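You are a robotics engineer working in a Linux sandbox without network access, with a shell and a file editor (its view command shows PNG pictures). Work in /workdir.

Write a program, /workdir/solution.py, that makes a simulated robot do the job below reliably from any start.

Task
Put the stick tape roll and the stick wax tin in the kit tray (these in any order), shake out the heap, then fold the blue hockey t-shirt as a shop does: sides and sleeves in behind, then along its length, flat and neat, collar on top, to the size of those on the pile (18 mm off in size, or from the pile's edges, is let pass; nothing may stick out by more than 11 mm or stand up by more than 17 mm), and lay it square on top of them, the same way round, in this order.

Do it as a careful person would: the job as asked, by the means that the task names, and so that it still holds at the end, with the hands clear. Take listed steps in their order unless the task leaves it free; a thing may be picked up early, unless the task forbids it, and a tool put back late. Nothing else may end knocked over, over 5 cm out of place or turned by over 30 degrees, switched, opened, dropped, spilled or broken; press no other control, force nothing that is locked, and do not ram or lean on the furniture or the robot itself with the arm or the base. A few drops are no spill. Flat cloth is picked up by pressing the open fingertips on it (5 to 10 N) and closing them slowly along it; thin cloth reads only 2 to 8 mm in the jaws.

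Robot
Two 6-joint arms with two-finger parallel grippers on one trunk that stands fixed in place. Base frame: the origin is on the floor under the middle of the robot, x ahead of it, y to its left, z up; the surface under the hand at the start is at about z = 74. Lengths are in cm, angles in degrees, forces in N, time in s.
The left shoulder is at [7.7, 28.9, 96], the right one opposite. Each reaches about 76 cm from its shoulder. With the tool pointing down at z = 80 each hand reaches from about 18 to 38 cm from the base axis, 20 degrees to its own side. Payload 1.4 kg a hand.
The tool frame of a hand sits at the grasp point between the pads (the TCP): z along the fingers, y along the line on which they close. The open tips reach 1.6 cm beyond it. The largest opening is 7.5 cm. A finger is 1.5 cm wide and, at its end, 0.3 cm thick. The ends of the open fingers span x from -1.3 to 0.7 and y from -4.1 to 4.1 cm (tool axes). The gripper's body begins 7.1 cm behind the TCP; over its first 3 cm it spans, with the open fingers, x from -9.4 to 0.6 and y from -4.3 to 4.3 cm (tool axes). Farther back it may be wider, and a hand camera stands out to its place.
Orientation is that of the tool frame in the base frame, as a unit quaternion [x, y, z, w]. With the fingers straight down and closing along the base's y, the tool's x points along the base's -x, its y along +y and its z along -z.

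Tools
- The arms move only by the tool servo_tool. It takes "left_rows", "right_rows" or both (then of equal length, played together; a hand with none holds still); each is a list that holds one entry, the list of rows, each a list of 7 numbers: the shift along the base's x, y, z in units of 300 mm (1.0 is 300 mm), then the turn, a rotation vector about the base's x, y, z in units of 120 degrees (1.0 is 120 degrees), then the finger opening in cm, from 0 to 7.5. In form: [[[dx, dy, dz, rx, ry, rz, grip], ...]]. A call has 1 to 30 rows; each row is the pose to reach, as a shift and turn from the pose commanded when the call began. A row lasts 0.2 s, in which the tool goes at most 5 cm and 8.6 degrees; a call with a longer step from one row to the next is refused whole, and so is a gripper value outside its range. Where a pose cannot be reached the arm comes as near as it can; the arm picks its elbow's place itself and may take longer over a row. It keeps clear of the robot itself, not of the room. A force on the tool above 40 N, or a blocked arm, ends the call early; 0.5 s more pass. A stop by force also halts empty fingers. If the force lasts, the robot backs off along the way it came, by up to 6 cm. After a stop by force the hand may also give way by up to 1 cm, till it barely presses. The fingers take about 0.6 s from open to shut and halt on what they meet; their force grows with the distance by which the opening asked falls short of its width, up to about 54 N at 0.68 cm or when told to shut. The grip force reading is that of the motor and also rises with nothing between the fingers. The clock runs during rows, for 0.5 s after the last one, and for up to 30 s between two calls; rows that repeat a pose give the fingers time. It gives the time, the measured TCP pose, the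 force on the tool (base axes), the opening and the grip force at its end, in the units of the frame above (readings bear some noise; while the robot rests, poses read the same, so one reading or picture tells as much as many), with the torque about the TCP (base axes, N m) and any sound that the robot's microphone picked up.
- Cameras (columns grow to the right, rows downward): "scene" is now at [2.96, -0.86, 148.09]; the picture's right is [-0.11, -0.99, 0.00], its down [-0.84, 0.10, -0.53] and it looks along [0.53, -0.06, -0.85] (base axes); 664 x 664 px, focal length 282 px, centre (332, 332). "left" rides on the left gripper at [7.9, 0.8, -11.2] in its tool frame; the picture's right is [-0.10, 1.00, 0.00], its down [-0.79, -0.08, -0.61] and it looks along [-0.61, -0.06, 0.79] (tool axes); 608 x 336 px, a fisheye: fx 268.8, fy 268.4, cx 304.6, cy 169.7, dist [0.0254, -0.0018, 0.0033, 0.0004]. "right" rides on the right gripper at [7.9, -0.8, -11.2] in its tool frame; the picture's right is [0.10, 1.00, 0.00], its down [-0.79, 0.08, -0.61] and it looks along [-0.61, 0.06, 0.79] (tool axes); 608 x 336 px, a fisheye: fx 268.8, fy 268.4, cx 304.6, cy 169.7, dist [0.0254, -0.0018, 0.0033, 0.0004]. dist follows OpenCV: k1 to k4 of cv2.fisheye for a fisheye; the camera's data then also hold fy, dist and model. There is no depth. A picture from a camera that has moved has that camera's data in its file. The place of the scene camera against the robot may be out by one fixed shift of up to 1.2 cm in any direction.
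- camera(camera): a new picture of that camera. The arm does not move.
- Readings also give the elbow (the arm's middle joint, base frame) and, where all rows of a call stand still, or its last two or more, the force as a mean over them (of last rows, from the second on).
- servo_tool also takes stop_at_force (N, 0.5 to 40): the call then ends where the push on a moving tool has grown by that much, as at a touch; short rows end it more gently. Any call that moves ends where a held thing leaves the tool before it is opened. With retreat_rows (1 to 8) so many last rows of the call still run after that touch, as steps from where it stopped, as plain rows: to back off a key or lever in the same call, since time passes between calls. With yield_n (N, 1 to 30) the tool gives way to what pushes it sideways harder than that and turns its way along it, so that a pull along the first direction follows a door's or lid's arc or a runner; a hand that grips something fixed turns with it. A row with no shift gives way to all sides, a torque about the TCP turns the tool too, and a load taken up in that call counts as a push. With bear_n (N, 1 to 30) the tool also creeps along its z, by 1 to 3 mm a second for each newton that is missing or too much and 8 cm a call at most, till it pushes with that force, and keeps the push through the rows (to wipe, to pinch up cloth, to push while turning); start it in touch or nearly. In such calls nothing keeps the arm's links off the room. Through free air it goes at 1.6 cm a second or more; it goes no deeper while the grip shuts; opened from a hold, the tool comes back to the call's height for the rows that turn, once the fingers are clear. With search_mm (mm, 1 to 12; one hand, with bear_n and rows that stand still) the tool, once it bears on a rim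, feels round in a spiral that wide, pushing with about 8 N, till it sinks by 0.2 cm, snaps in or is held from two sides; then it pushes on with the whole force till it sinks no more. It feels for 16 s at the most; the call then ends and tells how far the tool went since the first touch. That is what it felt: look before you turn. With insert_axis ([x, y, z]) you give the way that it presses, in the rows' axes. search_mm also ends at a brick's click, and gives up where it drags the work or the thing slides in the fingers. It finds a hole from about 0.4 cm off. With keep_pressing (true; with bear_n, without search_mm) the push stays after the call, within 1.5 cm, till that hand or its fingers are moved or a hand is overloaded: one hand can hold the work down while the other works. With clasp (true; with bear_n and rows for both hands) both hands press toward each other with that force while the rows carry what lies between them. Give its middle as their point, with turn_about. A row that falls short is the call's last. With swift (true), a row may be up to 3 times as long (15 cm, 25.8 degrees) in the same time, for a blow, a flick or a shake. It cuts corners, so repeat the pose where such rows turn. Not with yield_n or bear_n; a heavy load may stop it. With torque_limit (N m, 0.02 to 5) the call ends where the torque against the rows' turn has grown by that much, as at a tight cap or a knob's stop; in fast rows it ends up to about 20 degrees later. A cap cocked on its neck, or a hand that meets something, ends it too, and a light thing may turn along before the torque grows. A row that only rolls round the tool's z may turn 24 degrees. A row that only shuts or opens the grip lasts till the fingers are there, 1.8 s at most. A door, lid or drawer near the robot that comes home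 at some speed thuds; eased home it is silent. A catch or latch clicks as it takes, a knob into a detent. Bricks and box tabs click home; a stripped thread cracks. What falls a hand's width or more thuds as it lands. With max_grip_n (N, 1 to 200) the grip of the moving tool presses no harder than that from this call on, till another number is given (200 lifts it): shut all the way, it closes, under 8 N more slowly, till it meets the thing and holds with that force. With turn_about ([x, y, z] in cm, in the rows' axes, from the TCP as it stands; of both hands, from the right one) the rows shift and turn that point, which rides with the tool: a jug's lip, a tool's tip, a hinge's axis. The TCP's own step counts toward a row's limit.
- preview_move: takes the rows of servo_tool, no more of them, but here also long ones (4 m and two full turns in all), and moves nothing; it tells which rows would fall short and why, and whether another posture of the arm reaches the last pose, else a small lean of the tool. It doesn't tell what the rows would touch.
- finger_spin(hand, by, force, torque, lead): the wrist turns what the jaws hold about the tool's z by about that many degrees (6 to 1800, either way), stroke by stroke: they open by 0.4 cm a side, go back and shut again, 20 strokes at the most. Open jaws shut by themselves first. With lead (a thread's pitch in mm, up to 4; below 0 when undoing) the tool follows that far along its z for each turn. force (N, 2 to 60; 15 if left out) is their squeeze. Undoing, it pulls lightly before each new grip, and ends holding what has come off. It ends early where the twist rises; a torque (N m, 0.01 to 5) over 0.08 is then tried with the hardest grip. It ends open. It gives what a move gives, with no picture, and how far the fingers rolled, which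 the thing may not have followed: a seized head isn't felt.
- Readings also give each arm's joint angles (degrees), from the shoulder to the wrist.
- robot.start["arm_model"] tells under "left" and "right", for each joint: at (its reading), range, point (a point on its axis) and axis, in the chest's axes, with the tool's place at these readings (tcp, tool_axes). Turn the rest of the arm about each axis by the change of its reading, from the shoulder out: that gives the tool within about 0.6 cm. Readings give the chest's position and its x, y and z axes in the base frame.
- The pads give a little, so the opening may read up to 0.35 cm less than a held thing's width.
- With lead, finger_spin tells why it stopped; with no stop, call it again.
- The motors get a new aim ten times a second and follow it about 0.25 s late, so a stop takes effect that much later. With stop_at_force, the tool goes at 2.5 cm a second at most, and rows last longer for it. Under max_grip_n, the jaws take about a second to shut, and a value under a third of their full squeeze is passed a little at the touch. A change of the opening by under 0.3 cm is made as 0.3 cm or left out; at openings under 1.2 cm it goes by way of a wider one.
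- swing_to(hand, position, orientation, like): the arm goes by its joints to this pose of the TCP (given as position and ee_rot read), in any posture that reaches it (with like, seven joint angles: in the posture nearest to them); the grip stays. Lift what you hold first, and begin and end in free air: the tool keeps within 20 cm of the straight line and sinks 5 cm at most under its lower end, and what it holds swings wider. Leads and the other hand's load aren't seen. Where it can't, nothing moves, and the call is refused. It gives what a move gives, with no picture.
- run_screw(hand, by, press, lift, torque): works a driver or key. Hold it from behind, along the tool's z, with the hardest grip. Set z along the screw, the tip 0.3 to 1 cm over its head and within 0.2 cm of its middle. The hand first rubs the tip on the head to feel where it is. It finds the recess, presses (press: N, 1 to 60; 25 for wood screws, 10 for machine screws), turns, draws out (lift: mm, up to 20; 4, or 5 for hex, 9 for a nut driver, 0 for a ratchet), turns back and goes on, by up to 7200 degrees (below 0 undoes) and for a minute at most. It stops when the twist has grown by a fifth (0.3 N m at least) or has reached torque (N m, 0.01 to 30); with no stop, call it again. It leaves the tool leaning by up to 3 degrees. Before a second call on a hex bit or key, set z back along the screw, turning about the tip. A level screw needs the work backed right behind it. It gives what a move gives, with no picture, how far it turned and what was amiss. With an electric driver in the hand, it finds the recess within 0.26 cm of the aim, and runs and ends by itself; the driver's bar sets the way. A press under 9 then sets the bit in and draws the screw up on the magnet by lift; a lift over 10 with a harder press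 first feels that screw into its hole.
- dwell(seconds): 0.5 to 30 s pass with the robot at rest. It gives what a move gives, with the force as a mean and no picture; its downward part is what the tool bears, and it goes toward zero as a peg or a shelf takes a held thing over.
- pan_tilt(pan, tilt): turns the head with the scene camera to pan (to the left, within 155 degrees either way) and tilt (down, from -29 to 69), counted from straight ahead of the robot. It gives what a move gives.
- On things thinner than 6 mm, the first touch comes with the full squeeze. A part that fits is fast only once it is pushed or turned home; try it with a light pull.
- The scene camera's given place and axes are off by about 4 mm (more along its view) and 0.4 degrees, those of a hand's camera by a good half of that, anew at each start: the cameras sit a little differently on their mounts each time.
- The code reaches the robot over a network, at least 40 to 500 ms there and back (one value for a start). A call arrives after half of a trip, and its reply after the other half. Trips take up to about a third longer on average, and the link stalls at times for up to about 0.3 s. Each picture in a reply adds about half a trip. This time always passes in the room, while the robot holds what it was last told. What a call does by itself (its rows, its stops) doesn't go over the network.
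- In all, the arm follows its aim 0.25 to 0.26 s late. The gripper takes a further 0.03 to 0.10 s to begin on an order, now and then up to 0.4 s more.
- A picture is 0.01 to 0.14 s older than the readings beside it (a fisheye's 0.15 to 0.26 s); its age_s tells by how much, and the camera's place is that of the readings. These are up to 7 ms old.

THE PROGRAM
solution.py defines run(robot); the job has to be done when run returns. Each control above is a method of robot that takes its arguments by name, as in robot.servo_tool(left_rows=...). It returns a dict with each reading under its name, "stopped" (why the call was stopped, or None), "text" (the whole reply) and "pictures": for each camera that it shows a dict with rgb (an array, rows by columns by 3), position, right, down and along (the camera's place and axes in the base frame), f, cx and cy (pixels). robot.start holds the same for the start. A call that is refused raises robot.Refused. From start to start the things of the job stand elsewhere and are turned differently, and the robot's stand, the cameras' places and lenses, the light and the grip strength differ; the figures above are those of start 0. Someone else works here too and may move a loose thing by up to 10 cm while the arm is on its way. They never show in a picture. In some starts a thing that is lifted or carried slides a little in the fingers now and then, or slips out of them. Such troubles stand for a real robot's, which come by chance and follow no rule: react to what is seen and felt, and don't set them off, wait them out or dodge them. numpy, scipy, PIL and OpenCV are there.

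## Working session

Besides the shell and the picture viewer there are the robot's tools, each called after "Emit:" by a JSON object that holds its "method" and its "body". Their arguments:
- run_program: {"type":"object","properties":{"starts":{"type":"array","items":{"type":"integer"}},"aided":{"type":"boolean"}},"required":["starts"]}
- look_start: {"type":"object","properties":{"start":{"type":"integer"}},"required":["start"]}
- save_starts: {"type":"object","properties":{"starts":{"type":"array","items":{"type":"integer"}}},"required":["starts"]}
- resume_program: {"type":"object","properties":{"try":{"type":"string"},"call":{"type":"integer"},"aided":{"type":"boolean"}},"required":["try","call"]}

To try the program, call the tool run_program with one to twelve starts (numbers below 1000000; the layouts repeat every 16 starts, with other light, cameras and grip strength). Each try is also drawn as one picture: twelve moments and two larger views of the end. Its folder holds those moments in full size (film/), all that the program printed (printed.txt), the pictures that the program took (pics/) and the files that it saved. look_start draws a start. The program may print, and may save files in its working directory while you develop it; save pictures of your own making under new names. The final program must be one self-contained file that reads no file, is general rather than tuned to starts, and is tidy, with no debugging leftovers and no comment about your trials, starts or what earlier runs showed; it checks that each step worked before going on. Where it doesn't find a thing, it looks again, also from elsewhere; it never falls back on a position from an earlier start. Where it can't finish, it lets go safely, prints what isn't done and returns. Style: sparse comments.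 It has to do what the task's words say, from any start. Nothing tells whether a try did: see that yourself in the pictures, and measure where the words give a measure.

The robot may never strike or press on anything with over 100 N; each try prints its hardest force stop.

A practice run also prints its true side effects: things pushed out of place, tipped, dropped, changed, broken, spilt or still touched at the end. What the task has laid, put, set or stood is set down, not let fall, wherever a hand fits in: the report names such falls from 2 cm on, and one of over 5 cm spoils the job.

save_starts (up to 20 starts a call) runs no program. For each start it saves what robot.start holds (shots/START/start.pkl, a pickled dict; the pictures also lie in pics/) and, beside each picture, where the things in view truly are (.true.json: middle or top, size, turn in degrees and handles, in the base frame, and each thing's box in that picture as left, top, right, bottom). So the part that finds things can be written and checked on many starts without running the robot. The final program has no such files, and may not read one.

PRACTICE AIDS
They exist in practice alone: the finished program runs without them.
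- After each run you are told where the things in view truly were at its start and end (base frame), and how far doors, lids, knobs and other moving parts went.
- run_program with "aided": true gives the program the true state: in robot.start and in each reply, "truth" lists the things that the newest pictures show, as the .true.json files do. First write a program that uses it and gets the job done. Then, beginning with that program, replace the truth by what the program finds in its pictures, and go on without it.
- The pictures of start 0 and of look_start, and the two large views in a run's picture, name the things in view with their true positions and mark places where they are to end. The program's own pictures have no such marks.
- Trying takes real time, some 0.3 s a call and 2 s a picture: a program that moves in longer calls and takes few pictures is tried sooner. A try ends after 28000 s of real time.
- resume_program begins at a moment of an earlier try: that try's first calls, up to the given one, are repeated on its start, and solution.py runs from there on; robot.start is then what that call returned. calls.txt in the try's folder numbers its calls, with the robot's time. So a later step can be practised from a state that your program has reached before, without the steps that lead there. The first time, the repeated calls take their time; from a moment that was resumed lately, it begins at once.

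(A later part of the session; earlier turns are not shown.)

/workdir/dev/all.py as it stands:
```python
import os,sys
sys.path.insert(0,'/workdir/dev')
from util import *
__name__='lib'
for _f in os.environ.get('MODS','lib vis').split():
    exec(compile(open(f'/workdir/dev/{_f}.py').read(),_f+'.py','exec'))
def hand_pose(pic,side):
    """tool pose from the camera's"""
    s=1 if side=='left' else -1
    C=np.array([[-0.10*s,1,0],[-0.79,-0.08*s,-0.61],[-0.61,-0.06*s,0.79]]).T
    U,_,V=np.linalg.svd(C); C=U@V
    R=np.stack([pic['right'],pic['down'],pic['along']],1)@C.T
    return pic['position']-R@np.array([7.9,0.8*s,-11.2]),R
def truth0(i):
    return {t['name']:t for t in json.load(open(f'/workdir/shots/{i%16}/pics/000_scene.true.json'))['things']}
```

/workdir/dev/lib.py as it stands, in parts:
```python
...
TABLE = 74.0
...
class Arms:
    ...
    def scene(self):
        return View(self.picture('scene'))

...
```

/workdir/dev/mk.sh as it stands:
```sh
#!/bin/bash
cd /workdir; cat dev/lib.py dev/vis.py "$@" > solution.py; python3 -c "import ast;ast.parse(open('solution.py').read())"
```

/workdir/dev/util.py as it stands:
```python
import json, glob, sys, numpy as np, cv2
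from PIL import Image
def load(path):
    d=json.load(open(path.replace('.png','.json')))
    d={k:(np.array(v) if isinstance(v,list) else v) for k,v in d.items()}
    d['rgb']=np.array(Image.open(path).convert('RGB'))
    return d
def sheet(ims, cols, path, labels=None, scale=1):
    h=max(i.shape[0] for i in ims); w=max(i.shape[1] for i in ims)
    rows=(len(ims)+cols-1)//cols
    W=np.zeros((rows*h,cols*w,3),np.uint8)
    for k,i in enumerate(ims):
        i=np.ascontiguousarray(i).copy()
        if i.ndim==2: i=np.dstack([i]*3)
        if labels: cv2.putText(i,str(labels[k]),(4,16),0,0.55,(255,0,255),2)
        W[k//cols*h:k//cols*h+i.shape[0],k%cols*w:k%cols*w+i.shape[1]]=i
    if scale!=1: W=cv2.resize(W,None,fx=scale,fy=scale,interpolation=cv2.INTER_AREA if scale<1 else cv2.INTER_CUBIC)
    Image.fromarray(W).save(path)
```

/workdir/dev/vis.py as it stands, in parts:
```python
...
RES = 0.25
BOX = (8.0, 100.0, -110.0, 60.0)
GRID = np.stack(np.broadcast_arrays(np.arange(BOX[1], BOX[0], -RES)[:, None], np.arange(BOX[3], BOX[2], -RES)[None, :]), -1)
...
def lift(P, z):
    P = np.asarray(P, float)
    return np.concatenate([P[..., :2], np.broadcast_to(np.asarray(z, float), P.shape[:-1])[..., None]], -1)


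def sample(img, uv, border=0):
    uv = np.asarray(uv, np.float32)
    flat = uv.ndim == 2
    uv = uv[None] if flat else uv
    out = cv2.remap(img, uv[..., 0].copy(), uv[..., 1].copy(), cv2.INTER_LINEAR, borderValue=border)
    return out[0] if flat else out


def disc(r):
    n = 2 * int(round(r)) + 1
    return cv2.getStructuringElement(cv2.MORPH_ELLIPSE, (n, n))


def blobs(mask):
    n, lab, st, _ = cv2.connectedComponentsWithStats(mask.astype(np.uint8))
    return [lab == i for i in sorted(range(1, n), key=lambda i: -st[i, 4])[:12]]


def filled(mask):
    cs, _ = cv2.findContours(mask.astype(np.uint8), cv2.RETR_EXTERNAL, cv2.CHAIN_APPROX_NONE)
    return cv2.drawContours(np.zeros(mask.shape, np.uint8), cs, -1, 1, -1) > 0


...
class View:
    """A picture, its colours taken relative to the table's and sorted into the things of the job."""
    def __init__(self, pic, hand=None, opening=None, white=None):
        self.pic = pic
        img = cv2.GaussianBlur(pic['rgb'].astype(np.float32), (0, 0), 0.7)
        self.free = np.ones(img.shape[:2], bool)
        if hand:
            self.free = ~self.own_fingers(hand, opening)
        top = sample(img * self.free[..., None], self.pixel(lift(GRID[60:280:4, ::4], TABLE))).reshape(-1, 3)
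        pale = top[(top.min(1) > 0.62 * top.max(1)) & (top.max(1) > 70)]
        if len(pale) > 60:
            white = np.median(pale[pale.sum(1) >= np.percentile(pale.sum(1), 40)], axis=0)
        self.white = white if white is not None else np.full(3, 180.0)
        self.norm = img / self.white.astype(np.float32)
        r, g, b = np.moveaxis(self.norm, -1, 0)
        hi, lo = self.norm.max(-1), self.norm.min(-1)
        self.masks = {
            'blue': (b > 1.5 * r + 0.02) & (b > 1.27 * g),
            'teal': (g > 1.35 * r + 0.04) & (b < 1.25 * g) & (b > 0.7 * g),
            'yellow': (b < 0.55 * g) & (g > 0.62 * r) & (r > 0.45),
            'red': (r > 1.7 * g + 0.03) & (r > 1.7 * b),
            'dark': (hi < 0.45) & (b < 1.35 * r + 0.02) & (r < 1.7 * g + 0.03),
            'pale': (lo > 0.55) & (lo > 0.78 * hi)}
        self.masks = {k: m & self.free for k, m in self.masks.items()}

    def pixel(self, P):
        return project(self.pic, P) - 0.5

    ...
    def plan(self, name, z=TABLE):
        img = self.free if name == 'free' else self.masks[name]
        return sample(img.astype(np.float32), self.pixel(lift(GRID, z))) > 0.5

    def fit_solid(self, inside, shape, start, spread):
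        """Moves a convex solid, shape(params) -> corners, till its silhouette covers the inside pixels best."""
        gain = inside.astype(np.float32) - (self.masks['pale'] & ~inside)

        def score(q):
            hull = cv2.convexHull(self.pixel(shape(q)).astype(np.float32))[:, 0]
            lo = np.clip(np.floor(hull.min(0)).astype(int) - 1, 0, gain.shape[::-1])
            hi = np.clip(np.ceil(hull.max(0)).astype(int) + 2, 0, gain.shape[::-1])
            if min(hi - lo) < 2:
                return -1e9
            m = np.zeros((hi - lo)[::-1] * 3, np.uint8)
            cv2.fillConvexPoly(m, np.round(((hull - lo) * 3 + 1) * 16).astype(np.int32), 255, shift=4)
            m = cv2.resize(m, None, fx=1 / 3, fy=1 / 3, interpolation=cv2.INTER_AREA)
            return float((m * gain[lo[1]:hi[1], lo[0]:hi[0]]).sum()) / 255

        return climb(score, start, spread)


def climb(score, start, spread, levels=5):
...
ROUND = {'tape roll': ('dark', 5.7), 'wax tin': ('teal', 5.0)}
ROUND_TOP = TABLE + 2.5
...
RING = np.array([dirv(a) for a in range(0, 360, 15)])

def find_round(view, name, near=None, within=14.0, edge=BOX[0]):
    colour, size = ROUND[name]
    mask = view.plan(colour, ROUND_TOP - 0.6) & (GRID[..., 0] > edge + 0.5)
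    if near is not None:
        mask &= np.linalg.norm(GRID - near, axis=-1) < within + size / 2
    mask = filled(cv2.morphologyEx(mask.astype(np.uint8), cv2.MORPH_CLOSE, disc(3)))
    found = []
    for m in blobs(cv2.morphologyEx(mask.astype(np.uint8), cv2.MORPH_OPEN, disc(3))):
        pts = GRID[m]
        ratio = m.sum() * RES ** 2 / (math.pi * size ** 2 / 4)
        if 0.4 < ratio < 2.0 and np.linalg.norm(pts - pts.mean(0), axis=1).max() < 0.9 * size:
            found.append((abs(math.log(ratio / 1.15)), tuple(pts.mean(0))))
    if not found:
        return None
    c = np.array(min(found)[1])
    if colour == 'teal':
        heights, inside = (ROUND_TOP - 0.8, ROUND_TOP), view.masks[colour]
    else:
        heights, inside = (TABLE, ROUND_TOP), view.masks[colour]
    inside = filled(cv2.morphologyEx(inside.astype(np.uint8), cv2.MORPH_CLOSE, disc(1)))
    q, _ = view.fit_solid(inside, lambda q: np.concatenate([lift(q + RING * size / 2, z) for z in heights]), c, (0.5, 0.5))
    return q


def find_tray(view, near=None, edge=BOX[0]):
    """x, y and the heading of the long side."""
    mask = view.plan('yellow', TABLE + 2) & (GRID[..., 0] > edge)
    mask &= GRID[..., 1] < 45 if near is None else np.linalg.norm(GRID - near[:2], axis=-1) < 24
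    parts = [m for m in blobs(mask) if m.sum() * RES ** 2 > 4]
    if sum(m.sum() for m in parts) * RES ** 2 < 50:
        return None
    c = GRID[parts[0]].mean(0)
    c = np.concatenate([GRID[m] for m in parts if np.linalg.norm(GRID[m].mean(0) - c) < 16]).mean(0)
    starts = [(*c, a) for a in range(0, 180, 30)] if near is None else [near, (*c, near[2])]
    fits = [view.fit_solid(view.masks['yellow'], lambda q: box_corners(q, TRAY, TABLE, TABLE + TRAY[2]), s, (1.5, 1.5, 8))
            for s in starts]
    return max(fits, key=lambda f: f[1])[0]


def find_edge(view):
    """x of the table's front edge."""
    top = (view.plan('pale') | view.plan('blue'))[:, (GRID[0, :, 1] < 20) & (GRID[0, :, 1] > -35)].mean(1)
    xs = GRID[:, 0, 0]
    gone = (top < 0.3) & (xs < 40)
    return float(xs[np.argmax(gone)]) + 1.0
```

```bash
cd /workdir; python3 - <<'E'
import json
for t in json.load(open('shots/2/pics/000_scene.true.json'))['things']: print(t)
E
ls runs/009_start11 runs/009_start11/film; grep -h PTS runs/009_start{11,18,27}/log.txt runs/008_start{2,3,18,15}/log.txt | cut -c1-150
```

```text
{'name': 'stick tape roll', 'centre': [30.1, 26.8, 75.2], 'size': [5.7, 5.7, 2.5], 'yaw': -71.0, 'tilt': 0, 'foot_top_z': [74.0, 76.5], 'box': [190, 362, 216, 386]}
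{'name': 'tray', 'top': [46.3, 19.0, 74.4], 'size': [12.4, 17.4], 'yaw': -109.0}
{'name': 'stick wax tin', 'centre': [28.3, 17.9, 75.2], 'size': [5.0, 5.0, 2.5], 'yaw': 87.0, 'tilt': 0, 'foot_top_z': [74.0, 76.5], 'box': [228, 365, 250, 386]}
{'name': 'blue hockey t-shirt', 'centre': [48.8, -18.3, 74.2], 'corners': [[22.8, -36.6, 74.2], [61.5, -45.7, 74.3], [61.4, 9.1, 74.3], [22.8, -0.1, 74.2]], 'top_z': 74.7, 'own_corners': [[22.8, -36.6, 74.2], [22.8, -0.1, 74.2], [61.4, 9.1, 74.3], [61.5, -45.7, 74.3]], 'lies_open': 1.0, 'neck': [71.2, -18.3, 74.2], 'box': [264, 239, 452, 387]}
{'name': 'kit tray', 'centre': [46.3, 19.0, 75.7], 'size': [13.0, 18.0, 3.5], 'yaw': -109.0, 'tilt': 0, 'foot_top_z': [74.0, 77.5], 'box': [198, 282, 264, 348]}
runs/009_start11:
calls.txt
film
film.png
log.txt
pics
printed.txt
solution.py

runs/009_start11/film:
00_0s.png
01_17s.png
02_30s.png
03_44s.png
04_57s.png
05_77s.png
06_92s.png
07_114s.png
08_124s.png
09_136s.png
10_138s.png
11_155s.png
  PTS sides [[32, -37, 74], [27, -13, 75], [59, -19, 77], [66, -22, 76], [74, -22, 74]] open 0.55 top 79.1
  PTS sides [[25, -25, 77], [26, -11, 75], [57, -20, 77], [63, -23, 76], [72, -24, 74]] open 0.54 top 79.2
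  PTS strip [[25, -25, 77], [26, -16, 75], [57, -20, 77], [63, -22, 76], [72, -24, 74]] open 0.53 top 79.2
  PTS moved [[20, -14, 64], [20, -6, 67], [44, -11, 77], [50, -14, 76], [59, -16, 74]] open 0.44 top 79.2
  PTS ahead [[22, -16, 76], [24, -10, 75], [53, -13, 78], [57, -16, 82], [65, -17, 84]] open 0.46 top 87.0
  PTS packet [[26, -17, 76], [27, -11, 75], [26, -1, 74], [22, -10, 73], [28, -11, 76]] open 0.26 top 80.5
  PTS tow [[26, -17, 76], [27, -11, 75], [26, -1, 74], [22, -10, 73], [28, -11, 76]] open 0.26 top 80.5
  PTS tow [[26, -17, 76], [27, -11, 75], [26, -1, 74], [22, -10, 73], [28, -11, 76]] open 0.26 top 80.5
  PTS tow [[26, -17, 76], [27, -11, 75], [26, -1, 74], [22, -10, 73], [28, -11, 76]] open 0.26 top 80.5
  PTS tow [[26, -17, 76], [27, -11, 75], [26, -1, 74], [22, -10, 73], [28, -11, 76]] open 0.26 top 80.5
  PTS end [[26, -17, 76], [27, -11, 75], [26, -1, 74], [22, -10, 73], [28, -11, 76]] open 0.26 top 80.5
  PTS sides [[30, -32, 74], [31, -1, 74], [61, -14, 78], [64, -20, 76], [72, -18, 74]] open 0.53 top 78.2
  PTS sides [[30, -32, 74], [31, -1, 74], [61, -14, 78], [64, -20, 76], [72, -18, 74]] open 0.53 top 78.2
  PTS strip [[30, -34, 74], [23, -14, 76], [58, -13, 78], [61, -19, 76], [69, -16, 74]] open 0.53 top 78.7
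  PTS lifted [[22, -18, 89], [21, -12, 76], [54, -13, 78], [56, -20, 76], [64, -20, 74]] open 0.39 top 92.9
  PTS folded [[63, -30, 74], [35, -28, 74], [54, -14, 78], [56, -20, 76], [64, -20, 74]] open 0.32 top 78.9
  PTS packet [[65, -24, 74], [36, -29, 74], [54, -14, 78], [56, -20, 76], [64, -20, 74]] open 0.31 top 78.6
  PTS tow [[61, -39, 74], [32, -38, 74], [53, -18, 78], [56, -23, 76], [63, -21, 74]] open 0.39 top 79.6
  PTS tow [[52, -53, 77], [34, -58, 74], [48, -29, 79], [54, -29, 76], [56, -22, 74]] open 0.42 top 85.6
  PTS tow [[45, -68, 78], [34, -61, 78], [42, -43, 78], [48, -42, 76], [48, -34, 74]] open 0.45 top 85.7
  PTS tow [[45, -73, 79], [35, -67, 78], [39, -47, 76], [46, -46, 76], [46, -38, 74]] open 0.41 top 84.7
  PTS end [[44, -73, 78], [35, -67, 78], [39, -47, 76], [46, -46, 76], [46, -38, 74]] open 0.42 top 82.5
  PTS sides [[31, -34, 74], [27, -12, 75], [65, -26, 76], [67, -23, 76], [74, -22, 74]] open 0.54 top 77.2
  PTS sides [[24, -24, 77], [26, -11, 75], [63, -27, 76], [64, -23, 76], [72, -23, 74]] open 0.53 top 77.4
  PTS strip [[24, -24, 77], [26, -16, 75], [62, -27, 76], [64, -23, 76], [72, -23, 74]] open 0.53 top 77.4
  PTS lifted [[28, -13, 91], [27, -3, 89], [54, -22, 76], [56, -19, 76], [64, -22, 74]] open 0.44 top 91.3
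  PTS folded [[68, -28, 76], [70, -17, 75], [54, -22, 75], [57, -19, 75], [64, -22, 74]] open 0.29 top 78.9
  PTS packet [[38, -26, 76], [40, -4, 74], [43, -14, 74], [42, -14, 74], [36, -9, 75]] open 0.32 top 78.1
  PTS tow [[38, -26, 77], [42, -5, 74], [44, -14, 74], [42, -14, 74], [37, -9, 75]] open 0.33 top 77.8
  PTS tow [[38, -26, 76], [42, -5, 74], [44, -14, 74], [42, -14, 74], [37, -9, 75]] open 0.33 top 78.0
  PTS tow [[38, -26, 76], [42, -5, 74], [44, -14, 74], [42, -14, 74], [37, -9, 75]] open 0.33 top 78.0
  PTS tow [[38, -26, 76], [42, -5, 74], [44, -14, 74], [42, -14, 74], [37, -9, 75]] open 0.33 top 78.0
  PTS end [[38, -26, 76], [42, -5, 74], [44, -14, 74], [42, -14, 74], [37, -9, 75]] open 0.33 top 78.0
  PTS sides [[30, -35, 74], [31, -2, 74], [60, -13, 76], [60, -23, 75], [71, -18, 74]] open 0.54 top 77.6
  PTS corner [[23, -22, 76], [31, -1, 74], [60, -13, 76], [57, -24, 76], [70, -20, 74]] open 0.54 top 77.7
  PTS corner [[21, -24, 76], [22, -15, 77], [57, -12, 75], [56, -24, 76], [69, -18, 74]] open 0.52 top 77.8
  PTS lifted [[22, -27, 79], [21, -19, 76], [55, -13, 75], [54, -24, 76], [67, -19, 74]] open 0.5 top 81.5
  PTS packet [[20, -26, 75], [22, -20, 76], [55, -13, 75], [54, -24, 76], [67, -19, 74]] open 0.51 top 77.9
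  PTS up [[20, -26, 75], [22, -20, 76], [55, -13, 75], [54, -24, 76], [67, -19, 74]] open 0.51 top 77.9
  PTS over [[20, -26, 75], [22, -20, 76], [55, -13, 75], [54, -24, 76], [67, -19, 74]] open 0.51 top 77.9
  PTS end [[20, -26, 75], [22, -20, 76], [55, -13, 75], [54, -24, 76], [67, -19, 74]] open 0.51 top 77.9
  PTS sides [[34, -40, 74], [32, -5, 74], [61, -13, 76], [57, -32, 76], [76, -23, 74]] open 0.59 top 78.5
  PTS corner [[34, -39, 74], [32, -5, 74], [61, -13, 76], [57, -32, 76], [76, -23, 74]] open 0.59 top 78.5
  PTS corner [[34, -40, 74], [29, -18, 76], [61, -13, 76], [57, -32, 76], [76, -22, 74]] open 0.57 top 78.5
  PTS lifted [[24, -22, 83], [27, -22, 88], [48, -12, 77], [45, -30, 77], [63, -21, 74]] open 0.4 top 100.7
  PTS packet [[42, -22, 77], [47, -22, 78], [48, -12, 77], [44, -31, 76], [63, -21, 74]] open 0.36 top 79.3
  PTS up [[42, -20, 94], [44, -20, 88], [38, -17, 78], [48, -31, 84], [55, -21, 74]] open 0.19 top 106.9
  PTS over [[64, -61, 94], [61, -57, 87], [45, -55, 80], [58, -48, 76], [51, -43, 74]] open 0.24 top 105.4
  PTS end [[50, -63, 83], [56, -61, 84], [45, -55, 79], [59, -49, 76], [52, -43, 74]] open 0.28 top 84.5
  PTS sides [[26, -30, 75], [28, -4, 75], [55, -18, 79], [62, -18, 76], [71, -18, 74]] open 0.48 top 79.6
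  PTS corner [[24, -23, 75], [29, -4, 75], [54, -18, 78], [62, -18, 76], [71, -18, 74]] open 0.45 top 79.5
  PTS corner [[23, -23, 75], [24, -14, 76], [53, -17, 77], [62, -18, 76], [71, -18, 74]] open 0.43 top 79.2
  PTS packet [[54, -21, 79], [52, -20, 78], [56, -17, 77], [62, -18, 75], [71, -17, 74]] open 0.26 top 80.6
  PTS up [[57, -19, 91], [55, -18, 92], [56, -18, 79], [62, -18, 75], [70, -17, 74]] open 0.2 top 106.3
  PTS over [[55, -62, 88], [56, -62, 90], [52, -46, 78], [47, -43, 75], [48, -35, 74]] open 0.18 top 105.4
  PTS end [[49, -65, 78], [48, -66, 78], [50, -48, 79], [47, -44, 75], [48, -35, 74]] open 0.32 top 84.3
  PTS sides [[22, -45, 75], [26, -15, 75], [51, -28, 77], [48, -38, 77], [67, -34, 74]] open 0.5 top 79.1
  PTS corner [[20, -38, 75], [26, -15, 75], [51, -28, 77], [48, -38, 77], [67, -34, 74]] open 0.48 top 79.1
  PTS corner [[19, -40, 76], [20, -29, 76], [50, -27, 75], [47, -38, 76], [67, -34, 74]] open 0.45 top 79.2
  PTS lifted [[19, -40, 76], [20, -29, 76], [50, -27, 75], [47, -38, 76], [67, -34, 74]] open 0.45 top 79.2
  PTS packet [[19, -40, 76], [20, -29, 76], [50, -27, 75], [47, -38, 76], [67, -34, 74]] open 0.45 top 79.2
  PTS up [[19, -40, 76], [20, -29, 76], [50, -27, 75], [47, -38, 76], [67, -34, 74]] open 0.45 top 79.2
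  PTS over [[19, -40, 76], [20, -29, 76], [50, -27, 75], [47, -38, 76], [67, -34, 74]] open 0.45 top 79.2
  PTS end [[19, -40, 76], [20, -29, 76], [50, -27, 75], [47, -38, 76], [67, -34, 74]] open 0.45 top 79.2
```

```bash
cd /workdir; ls runs/009_start27/pics runs/009_start11/pics | head -60; python3 - <<'E'
import sys; sys.path.insert(0,'dev')
from util import *
ims=[];labs=[]
for d,ks in (('009_start27',[3,4,5,6]),('009_start11',[3,4,5,6])):
    fs=sorted(glob.glob(f'runs/{d}/pics/*scene.png'))
    for k in ks:
        p=load(fs[k]); ims.append(cv2.resize(p['rgb'][230:430,230:430],None,fx=2.4,fy=2.4,interpolation=cv2.INTER_CUBIC)); labs.append(d+' '+str(k))
ims=[np.clip((i/255.)**0.6*255,0,255).astype(np.uint8) for i in ims]
sheet(ims,4,'v/a.png',labs)
E
```

```text
runs/009_start11/pics:
000_left.json
000_left.png
000_right.json
000_right.png
000_scene.json
000_scene.png
003_scene.json
003_scene.png
020_scene.json
020_scene.png
029_scene.json
029_scene.png
039_scene.json
039_scene.png
051_scene.json
051_scene.png
058_scene.json
058_scene.png
064_scene.json
064_scene.png
070_scene.json
070_scene.png
072_scene.json
072_scene.png
074_scene.json
074_scene.png
076_scene.json
076_scene.png
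083_scene.json
083_scene.png

runs/009_start27/pics:
000_left.json
000_left.png
000_right.json
000_right.png
000_scene.json
000_scene.png
003_scene.json
003_scene.png
021_scene.json
021_scene.png
029_scene.json
029_scene.png
039_scene.json
039_scene.png
046_scene.json
046_scene.png
054_scene.json
054_scene.png
067_scene.json
067_scene.png
073_scene.json
073_scene.png
075_scene.json
075_scene.png
077_scene.json
077_scene.png
079_scene.json
```

View /workdir/v/a.png

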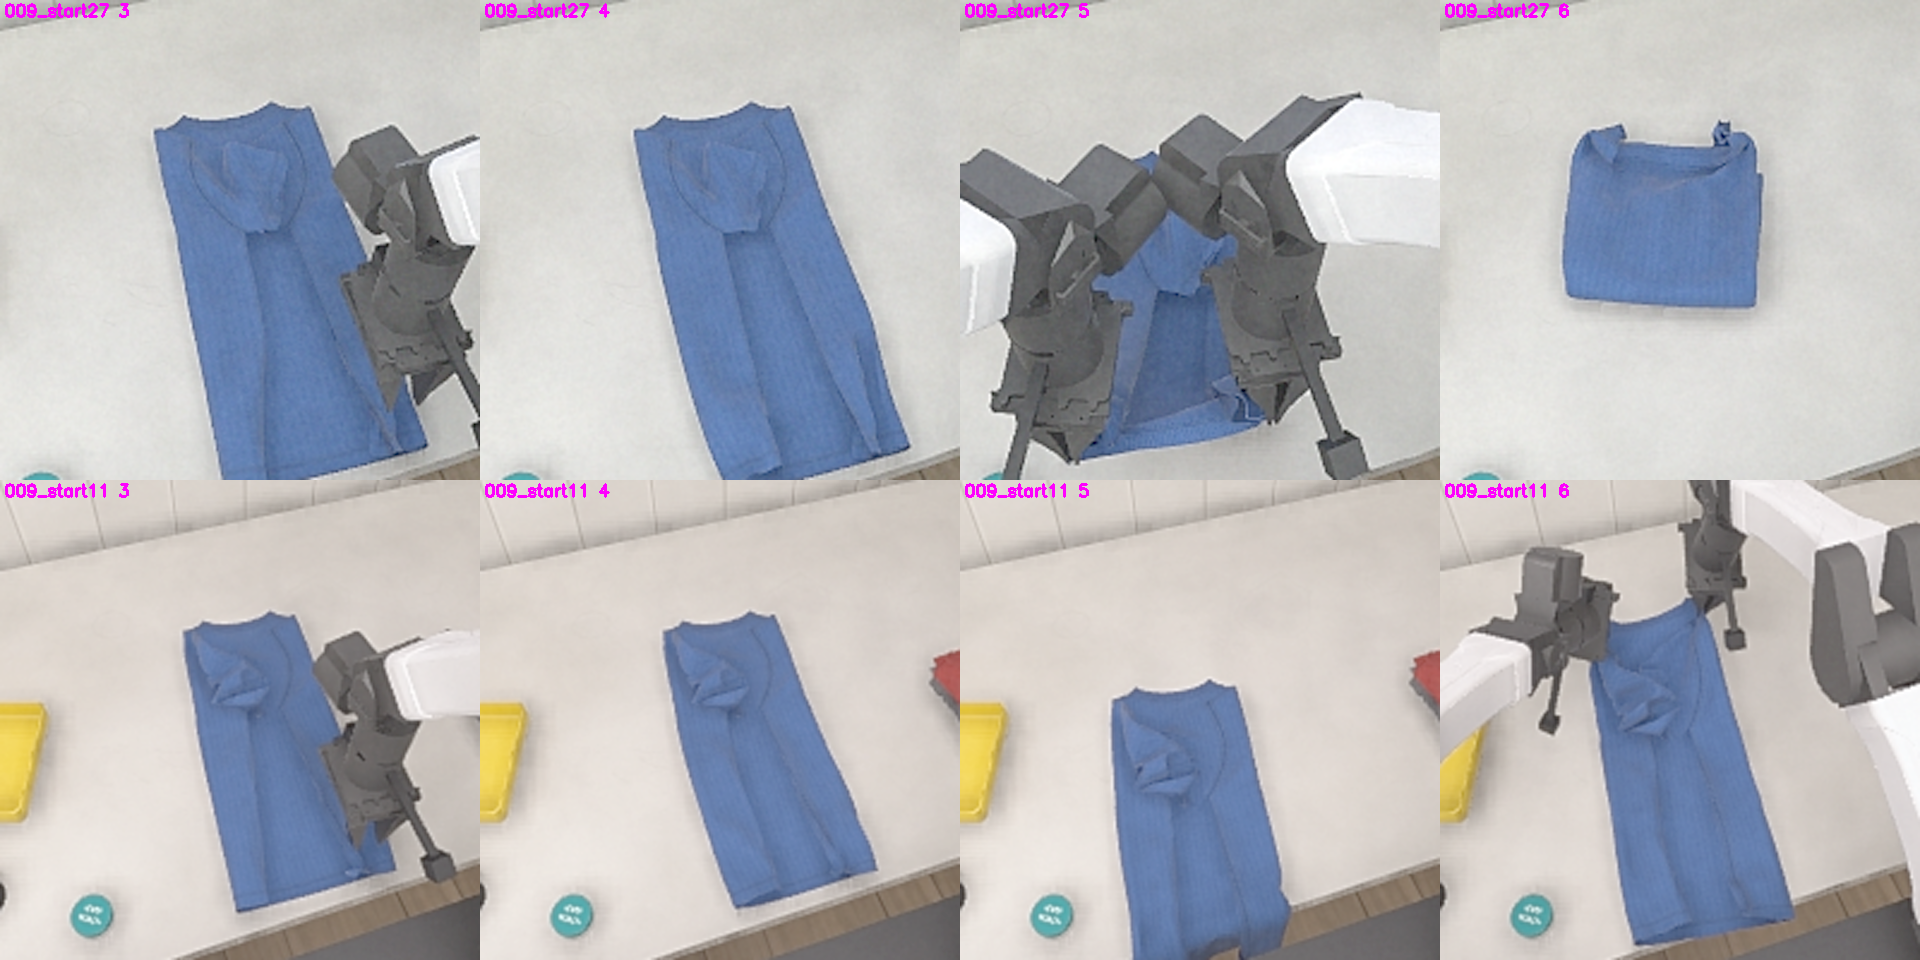

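View /workdir/runs/009_start27/film.png

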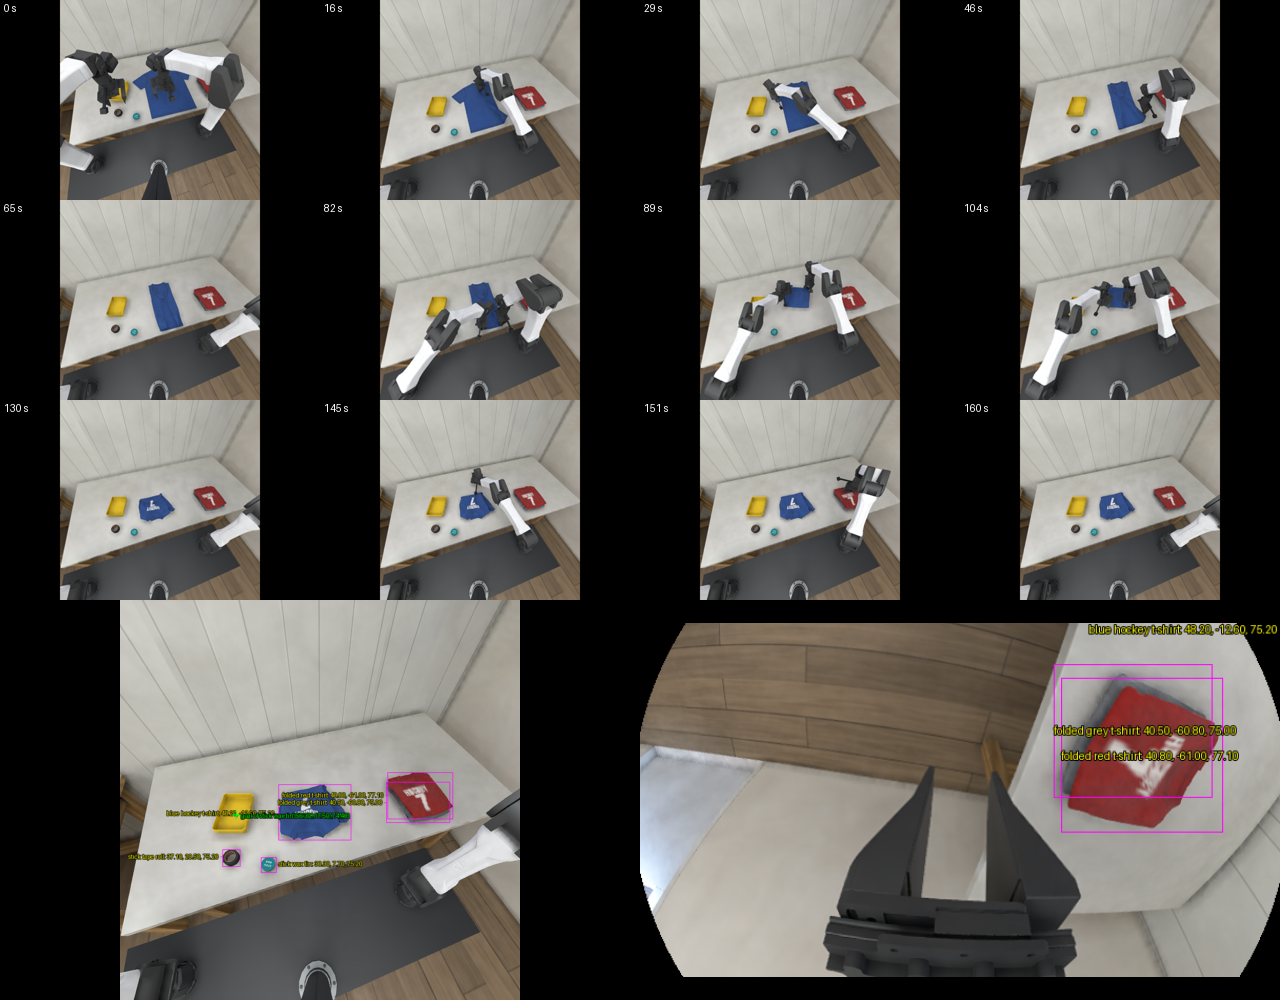

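```bash
cd /workdir; head -20 runs/008_start5/log.txt | cut -c1-200; ls runs/008_start5/pics runs/008_start0/pics | tr '\n' ' '; python3 - <<'E'
import sys; sys.path.insert(0,'dev')
from util import *
ims=[];labs=[]
for d in ('008_start5','008_start6','008_start0'):
    fs=sorted(glob.glob(f'runs/{d}/pics/*.png'))
    hs=[f for f in fs if 'scene' not in f and '/000' not in f]
    for f in hs[:2] if d!='008_start0' else hs[2:4]: ims.append(load(f)['rgb']); labs.append(f[5:])
    f=[f for f in fs if 'scene' in f][4]; ims.append(cv2.resize(load(f)['rgb'][170:338,130:434],None,fx=2,fy=2,interpolation=cv2.INTER_CUBIC)); labs.append(f[5:])
sheet(ims,3,'v/a.png',labs,scale=0.8)
E
```

```text
things [ 70.14   4.12 -29.5 ] {'tape roll': array([51.38,  5.22]), 'wax tin': array([44.53, -4.86])}
tape roll left [51.38  5.22] [-1.  -2.2] take [ 0.62 -0.34 -0.71] put [ 0.7  -0.31 -0.64]
things [ 70.22   4.1  -29.  ] {'tape roll': array([51.38,  5.22]), 'wax tin': array([44.53, -4.89])}
tape roll left [51.38  5.22] [-1.  -2.2] take [ 0.62 -0.34 -0.71] put [ 0.7  -0.31 -0.64]
things [ 70.14   4.11 -29.5 ] {'tape roll': array([51.38,  5.22]), 'wax tin': array([44.53, -4.86])}
tape roll left [51.38  5.22] [-1.  -2.2] take [ 0.62 -0.34 -0.71] put [ 0.7  -0.31 -0.64]
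things [ 70.22   4.1  -29.  ] {'tape roll': array([51.38,  5.22]), 'wax tin': array([44.54, -4.84])}
tape roll left [51.38  5.22] [-1.  -2.2] take [ 0.62 -0.34 -0.71] put [ 0.7  -0.31 -0.64]
things [ 70.14   4.11 -30.  ] {'tape roll': array([51.31,  5.22]), 'wax tin': array([44.53, -4.86])}
tape roll left [51.31  5.22] [-1.  -2.2] take [ 0.62 -0.34 -0.71] put [ 0.7  -0.31 -0.64]
things [ 70.22   4.11 -29.  ] {'tape roll': array([51.38,  5.22]), 'wax tin': array([44.54, -4.84])}
tape roll left [51.38  5.22] [-1.  -2.2] take [ 0.62 -0.34 -0.71] put [ 0.7  -0.31 -0.64]
things [ 70.23   4.01 -30.  ] {'tape roll': array([51.38,  5.22]), 'wax tin': array([44.54, -4.84])}
tape roll left [51.38  5.22] [-1.  -2.2] take [ 0.62 -0.34 -0.71] put [ 0.7  -0.31 -0.64]
things [ 70.22   4.1  -29.  ] {'tape roll': array([51.38,  5.22]), 'wax tin': array([44.53, -4.86])}
tape roll left [51.38  5.22] [-1.  -2.2] take [ 0.62 -0.34 -0.71] put [ 0.7  -0.31 -0.64]
things [ 70.22   4.1  -29.  ] {'tape roll': array([51.38,  5.22]), 'wax tin': array([44.54, -4.84])}
tape roll left [51.38  5.22] [-1.  -2.2] take [ 0.62 -0.34 -0.71] put [ 0.7  -0.31 -0.64]
stowed False
things   t=125.6 real=257 left pos [10.85, 57.77, 96.0] cmd [10.86 57.57 96.  ] F [0.0, 2.8, 0.5] w 7.5 gf 0.2 
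runs/008_start0/pics: 000_left.json 000_left.png 000_right.json 000_right.png 000_scene.json 000_scene.png 004_scene.json 004_scene.png 005_scene.json 005_scene.png 009_left.json 009_left.png 012_left.json 012_left.png 020_left.json 020_left.png 027_scene.json 027_scene.png 031_left.json 031_left.png 039_left.json 039_left.png 046_scene.json 046_scene.png 047_scene.json 047_scene.png 051_left.json 051_left.png 053_scene.json 053_scene.png 054_scene.json 054_scene.png 055_scene.json 055_scene.png 056_scene.json 056_scene.png 057_scene.json 057_scene.png 058_scene.json 058_scene.png 059_scene.json 059_scene.png 068_scene.json 068_scene.png 070_scene.json 070_scene.png  runs/008_start5/pics: 000_left.json 000_left.png 000_right.json 000_right.png 000_scene.json 000_scene.png 003_scene.json 003_scene.png 004_scene.json 004_scene.png 008_left.json 008_left.png 011_scene.json 011_scene.png 015_left.json 015_left.png 018_scene.json 018_scene.png 022_left.json 022_left.png 025_scene.json 025_scene.png 029_left.json 029_left.png 032_scene.json 032_scene.png 036_left.json 036_left.png 039_scene.json 039_scene.png 043_left.json 043_left.png 046_scene.json 046_scene.png 050_left.json 050_left.png 053_scene.json 053_scene.png 057_left.json 057_left.png 060_scene.json 060_scene.png 064_left.json 064_left.png 067_scene.json 067_scene.png 068_scene.json 068_scene.png 076_scene.json 076_scene.png 078_scene.json 078_scene.png 088_scene.json 088_scene.png 090_scene.json 090_scene.png 100_scene.json 100_scene.png 102_scene.json 102_scene.png 110_scene.json 110_scene.png 113_scene.json 113_scene.png 121_scene.json 121_scene.png 129_scene.json 129_scene.png 137_scene.json 137_scene.png 140_scene.json 140_scene.png 
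```

View /workdir/v/a.png

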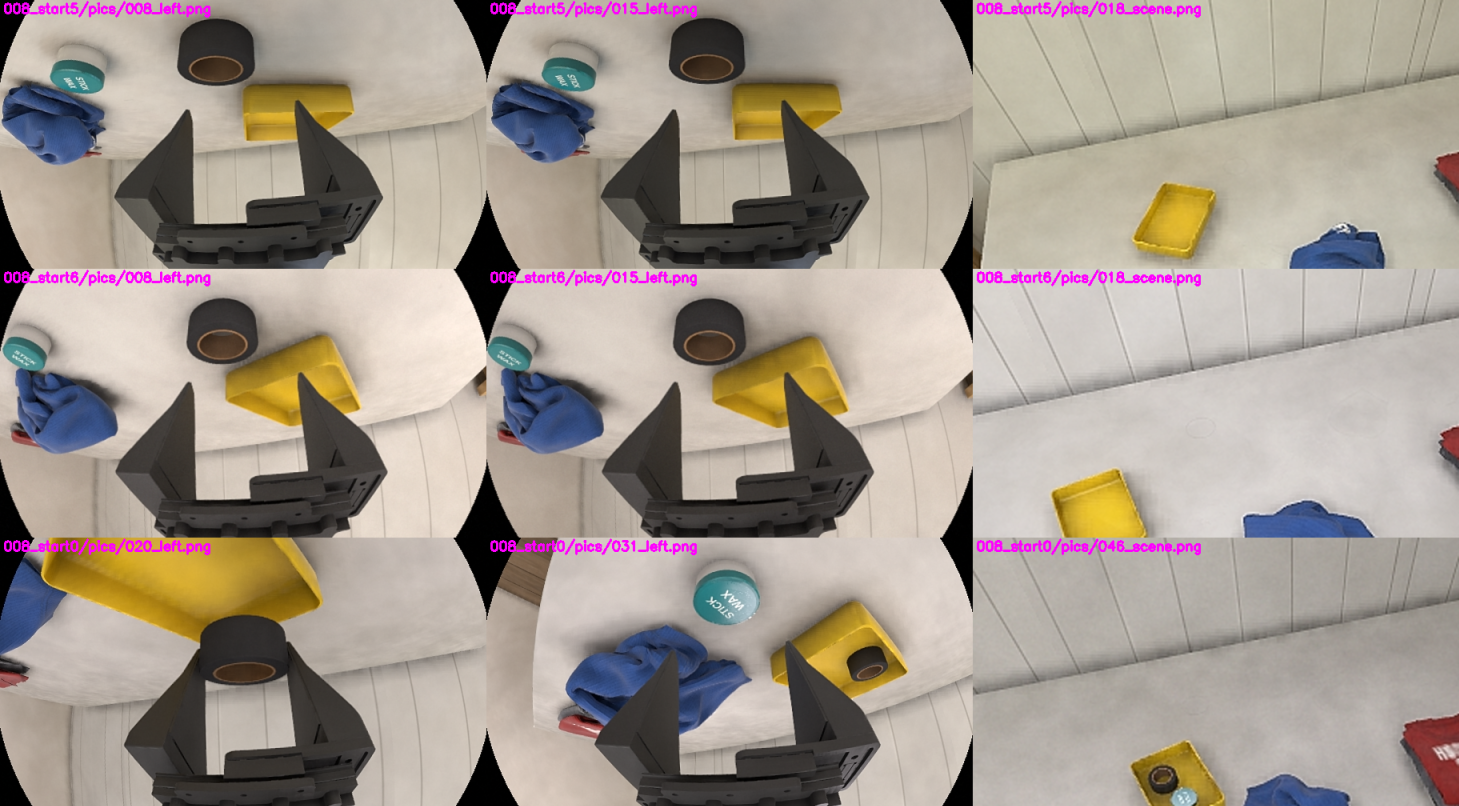

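```bash
cd /workdir; python3 - <<'E'
import re
s=open('dev/vis.py').read()
a=s.index('def find_round'); b=s.index('def find_tray')
s=s[:a]+'''def find_round(view, name, near=None, edge=BOX[0]):
    colour, size = ROUND[name]
    low = ROUND_TOP - 0.8 if colour == 'teal' else TABLE
    inside = filled(closed(view.masks[colour], 1))
    mask = view.plan(colour, ROUND_TOP - 0.6) & (GRID[..., 0] > edge + 0.5)
    if near is not None:
        mask &= np.linalg.norm(GRID - near, axis=-1) < 18
    found = []
    for m in blobs(opened(filled(closed(mask, 3)), 3)):
        if not 0.3 < m.sum() * RES ** 2 / (math.pi * size ** 2 / 4) < 4:
            continue
        q, cover = view.fit_solid(inside, lambda q: np.concatenate([lift(q + RING * size / 2, z) for z in (low, ROUND_TOP)]),
                                  GRID[m].mean(0), (0.5, 0.5))
        rim = lift(q + RING * (size / 2 + 1.5), ROUND_TOP - 0.6)
        hull = cv2.convexHull(view.pixel(np.concatenate([rim + [0, 0, 1], rim - [0, 0, 3]])).astype(np.float32))[:, 0]
        score = cover - sample(inside.astype(np.float32), hull).mean()
        if score > 0.4:
            found.append((score, tuple(q)))
    return np.array(max(found)[1]) if found else None


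'''+s[b:]
s=s.replace('''def blobs(mask):''','''def closed(mask, r):
    return cv2.morphologyEx(mask.astype(np.uint8), cv2.MORPH_CLOSE, disc(r)) > 0


def opened(mask, r):
    return cv2.morphologyEx(mask.astype(np.uint8), cv2.MORPH_OPEN, disc(r)) > 0


def blobs(mask):''')
s=s.replace('''        def score(q):
            hull = cv2.convexHull(self.pixel(shape(q)).astype(np.float32))[:, 0]
''','''        def silhouette(q):
            return cv2.convexHull(self.pixel(shape(q)).astype(np.float32))[:, 0]

        def score(q):
            hull = silhouette(q)
''').replace('''        return climb(score, start, spread)
''','''        q, best = climb(score, start, spread)
        return q, best / max(cv2.contourArea(silhouette(q)), 1.0)
''')
s=s.replace("'teal': (g > 1.35 * r + 0.04) & (b < 1.25 * g) & (b > 0.7 * g)","'teal': (g > 1.16 * r + 0.05) & (b < 1.2 * g) & (b > 0.7 * g)")
open('dev/vis.py','w').write(s)
E
cat > dev/t_things.py <<'E'
exec(open('/workdir/dev/all.py').read())
np.set_printoptions(precision=1,suppress=True)
for i in range(16):
    V=View(load(sorted(glob.glob(f'/workdir/runs/00[45]_start{i}/pics/*scene.png'))[-1])); T=truth0(i); e=find_edge(V)
    print(i,[None if (p:=find_round(V,n,edge=e)) is None else p-T['stick '+n]['centre'][:2] for n in ROUND],find_tray(V,edge=e)[:2]-T['kit tray']['centre'][:2])
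for i in (0,1,5,6,8,10,11,13,15):
    fs=sorted(glob.glob(f'/workdir/runs/008_start{i}/pics/*.png')); T=truth0(i); out=[]
    for f in [f for f in fs if '/000' not in f][:12]:
        p=load(f); h=f.split('_')[-1][:-4]
        if h=='scene': V=View(p); e=find_edge(V) if not out else e; near={n:None for n in ROUND}
        else: V=View(p,hand_pose(p,h),7.5); near={n:np.array(T['stick '+n]['centre'][:2]) for n in ROUND}
        out.append(h[0]+':'+'/'.join('-' if (q:=find_round(V,n,near[n],e)) is None else '%.0f,%.0f'%tuple(q) for n in ROUND))
    print(i,*out)
E
python3 dev/t_things.py
```

```text
0 [array([ 1.1, -0.6]), array([ 1. , -0.8])] [ 1.4 -0.7]Traceback (most recent call last):
  File "/workdir/dev/t_things.py", line 5, in <module>
    print(i,[None if (p:=find_round(V,n,edge=e)) is None else p-T['stick '+n]['centre'][:2] for n in ROUND],find_tray(V,edge=e)[:2]-T['kit tray']['centre'][:2])
                                                                                                                                    ~^^^^^^^^^^^^
KeyError: 'kit tray'
```

```bash
cd /workdir; sed -i "s/find_tray(V,edge=e)\[:2\]-T\['kit tray'\]\['centre'\]\[:2\]/find_tray(V,edge=e),e/; s/p-T\['stick '+n\]\['centre'\]\[:2\]/p-T.get('stick '+n,{'centre':[0,0]})['centre'][:2]/; s/np.array(T\['stick '+n\]\['centre'\]\[:2\])/last[n]/; s/near={n:None for n in ROUND}/near={n:None for n in ROUND}; last={n:find_round(V,n,None,e) for n in ROUND}/" dev/t_things.py; time python3 dev/t_things.py
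```

```text
0 [array([ 1.1, -0.6]), array([ 1. , -0.8])] [61.3  3.1 13. ] 29.0
1 [array([0.4, 0.6]), array([0.5, 0.5])] [61.5 11.3 28.5] 24.0
2 [array([-0.4,  0.4]), array([-0.3,  0.4])] [ 46.2  19.6 -17.5] 19.25
3 [array([ 0.3, -0.8]), array([ 0.4, -0.8])] [60.1 15.5 32. ] 23.75
4 [array([0.2, 1. ]), array([0. , 1.2])] [ 53.9  18.  -13.5] 23.5
5 [array([1.4, 0.7]), array([1.1, 0.7])] [ 70.3   4.  -29.5] 29.25
6 [array([0.4, 0.9]), array([0.4, 0.8])] [64.7 15.  10.5] 28.25
7 [None, array([1. , 1.3])] [ 58.1  26.6 -30. ] 24.5
8 [array([-0.1,  0.9]), array([-0.2,  0.9])] [ 62.6  13.6 -39. ] 28.0
9 [array([-0.1,  0.9]), array([-0. ,  0.9])] [ 59.9  26.3 -22. ] 23.5
10 [array([-0.1,  0.1]), array([-0.1, -0.1])] [50.  2. -5.] 23.25
11 [None, array([ 0.1, -0. ])] [ 56.6  17.4 -17.5] 23.5
12 [array([-0.5, -0.2]), array([-0.5, -0.1])] [48.6 12.4  4.5] 23.0
13 [array([-0.1, -0.2]), array([-0.3, -0.1])] [66.8 11.3 27. ] 27.75
14 [array([0.2, 0.7]), array([0.2, 0.8])] [ 61.6   7.8 -14.5] 28.25
15 [array([-0.7,  0.3]), array([-0.7,  0.5])] [44.2 10.8  4.5] 19.0
0 s:42,23/42,-1 s:42,23/42,-1 l:41,24/39,0 l:41,24/40,-0 l:-/- s:64,6/42,-1 l:66,5/41,-0 l:64,6/- s:64,6/- s:64,6/- l:-/- s:64,6/-
1 s:41,17/40,5 s:41,17/40,5 l:42,15/40,2 l:42,15/40,2 l:-/- s:65,13/40,5 l:68,10/40,3 l:68,10/40,2 l:66,12/- s:65,13/58,9 s:65,13/58,9 s:65,13/58,9
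5 s:51,5/45,-5 s:51,5/45,-5 l:51,3/44,-7 s:51,5/45,-5 l:51,3/44,-7 s:51,5/45,-5 l:51,3/44,-7 s:51,5/45,-5 l:51,3/44,-7 s:51,5/45,-5 l:51,3/44,-7 s:51,5/45,-5
6 s:49,12/38,-5 s:49,12/38,-5 l:50,10/39,-8 s:50,12/38,-5 l:50,10/39,-8 s:50,12/38,-5 l:50,10/39,-8 s:50,12/38,-5 l:50,10/39,-8 s:50,12/38,-5 l:50,10/39,-8 s:49,12/38,-5
8 s:44,15/42,6 s:44,15/42,6 l:44,14/43,4 l:44,13/43,4 l:-/- s:39,59/42,6 l:-/42,5 l:-/42,5 l:-/- s:65,11/60,16 s:65,11/60,16 s:65,11/60,16
10 s:42,23/31,-3 s:42,23/31,-3 l:42,23/- l:-/- s:54,2/31,-3 l:53,2/32,-2 l:53,3/32,-2 l:-/- s:54,2/45,3 s:54,2/45,3 s:54,2/45,3
11 s:37,20/30,8 s:37,20/30,8 l:36,21/30,8 l:-/- s:59,16/30,8 l:58,18/30,8 l:-/- s:59,16/31,7 l:58,18/30,8 l:-/- s:59,16/52,19 s:59,16/52,19
13 s:-/41,4 s:-/41,4 l:36,18/41,6 l:-/- s:68,15/40,4 l:73,15/41,4 l:69,15/- s:69,15/62,11 s:68,15/62,11 s:68,14/62,11 s:68,15/62,11 s:68,14/62,11
15 s:26,-3/40,-6 s:26,-3/40,-6 l:27,-3/- l:-/39,-5 s:48,11/40,-6 l:51,10/41,-6 l:-/44,9 s:48,11/40,11 s:48,11/40,11 s:48,11/40,11 s:48,11/40,11 s:48,11/40,11
real	0m14.444s
user	0m14.022s
sys	0m1.221s
```

```bash
cd /workdir; cat > /tmp/t.py <<'E'
exec(open('/workdir/dev/all.py').read())
ims=[]
for f,c in ((sorted(glob.glob('runs/004_start7/pics/*scene.png'))[-1],truth0(7)['stick tape roll']['centre']),(sorted(glob.glob('runs/005_start11/pics/*scene.png'))[-1],truth0(11)['stick tape roll']['centre']),('runs/008_start0/pics/053_scene.png',(60,3,76)),(sorted(glob.glob('runs/008_start8/pics/*scene.png'))[3],(64,12,76)),('runs/008_start13/pics/003_scene.png',(36,18,76))):
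    V=View(load(f)); u,v=V.pixel(np.array(c,float)).astype(int)
    im=V.pic['rgb'][v-30:v+30,u-30:u+30]; m=np.dstack([V.masks['dark'],V.masks['teal'],V.masks['pale']])[v-30:v+30,u-30:u+30].astype(np.uint8)*255
    ims.append(cv2.resize(np.vstack([im,m]),None,fx=4,fy=4,interpolation=cv2.INTER_NEAREST))
    if 'start0' in f: print(V.norm[v-2:v+10:2,u-4:u+8:2].round(2).reshape(-1,3).tolist())
sheet(ims,5,'v/a.png')
E
python3 /tmp/t.py
```

```text
[[0.18000000715255737, 0.1599999964237213, 0.11999999731779099], [0.3199999928474426, 0.25999999046325684, 0.10999999940395355], [0.7599999904632568, 0.6899999976158142, 0.36000001430511475], [0.7799999713897705, 0.7300000190734863, 0.38999998569488525], [0.8399999737739563, 0.7900000214576721, 0.4099999964237213], [0.9100000262260437, 0.8100000023841858, 0.36000001430511475], [0.25, 0.23000000417232513, 0.15000000596046448], [0.5799999833106995, 0.6100000143051147, 0.5099999904632568], [0.8100000023841858, 0.8999999761581421, 0.8399999737739563], [0.7300000190734863, 0.8799999952316284, 0.8600000143051147], [0.699999988079071, 0.8600000143051147, 0.8199999928474426], [0.7599999904632568, 0.8600000143051147, 0.7599999904632568], [0.5799999833106995, 0.6399999856948853, 0.5899999737739563], [0.75, 0.9200000166893005, 0.949999988079071], [0.7099999785423279, 0.9100000262260437, 0.9700000286102295], [0.8199999928474426, 1.0299999713897705, 1.100000023841858], [0.8500000238418579, 1.0700000524520874, 1.1299999952316284], [0.7200000286102295, 0.9200000166893005, 0.9900000095367432], [0.75, 0.8899999856948853, 0.8999999761581421], [0.7799999713897705, 0.9800000190734863, 1.0499999523162842], [0.949999988079071, 1.1399999856948853, 1.2100000381469727], [0.7699999809265137, 0.9599999785423279, 1.0299999713897705], [0.8500000238418579, 1.0499999523162842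, 1.1100000143051147], [0.8100000023841858, 1.0, 1.0800000429153442], [0.800000011920929, 0.9800000190734863, 1.0199999809265137], [0.7799999713897705, 0.9800000190734863, 1.0499999523162842], [1.0499999523162842, 1.2200000286102295, 1.2699999809265137], [0.8700000047683716, 1.0499999523162842, 1.1100000143051147], [0.9900000095367432, 1.159999966621399, 1.2200000286102295], [0.9300000071525574, 1.1100000143051147, 1.190000057220459], [0.8299999833106995, 0.9900000095367432, 1.0099999904632568], [0.8299999833106995, 1.0199999809265137, 1.100000023841858], [0.8799999952316284, 1.0700000524520874, 1.149999976158142], [1.0199999809265137, 1.2000000476837158, 1.25], [0.8700000047683716, 1.0499999523162842, 1.1299999952316284], [0.9300000071525574, 1.1100000143051147, 1.1799999475479126]]
```

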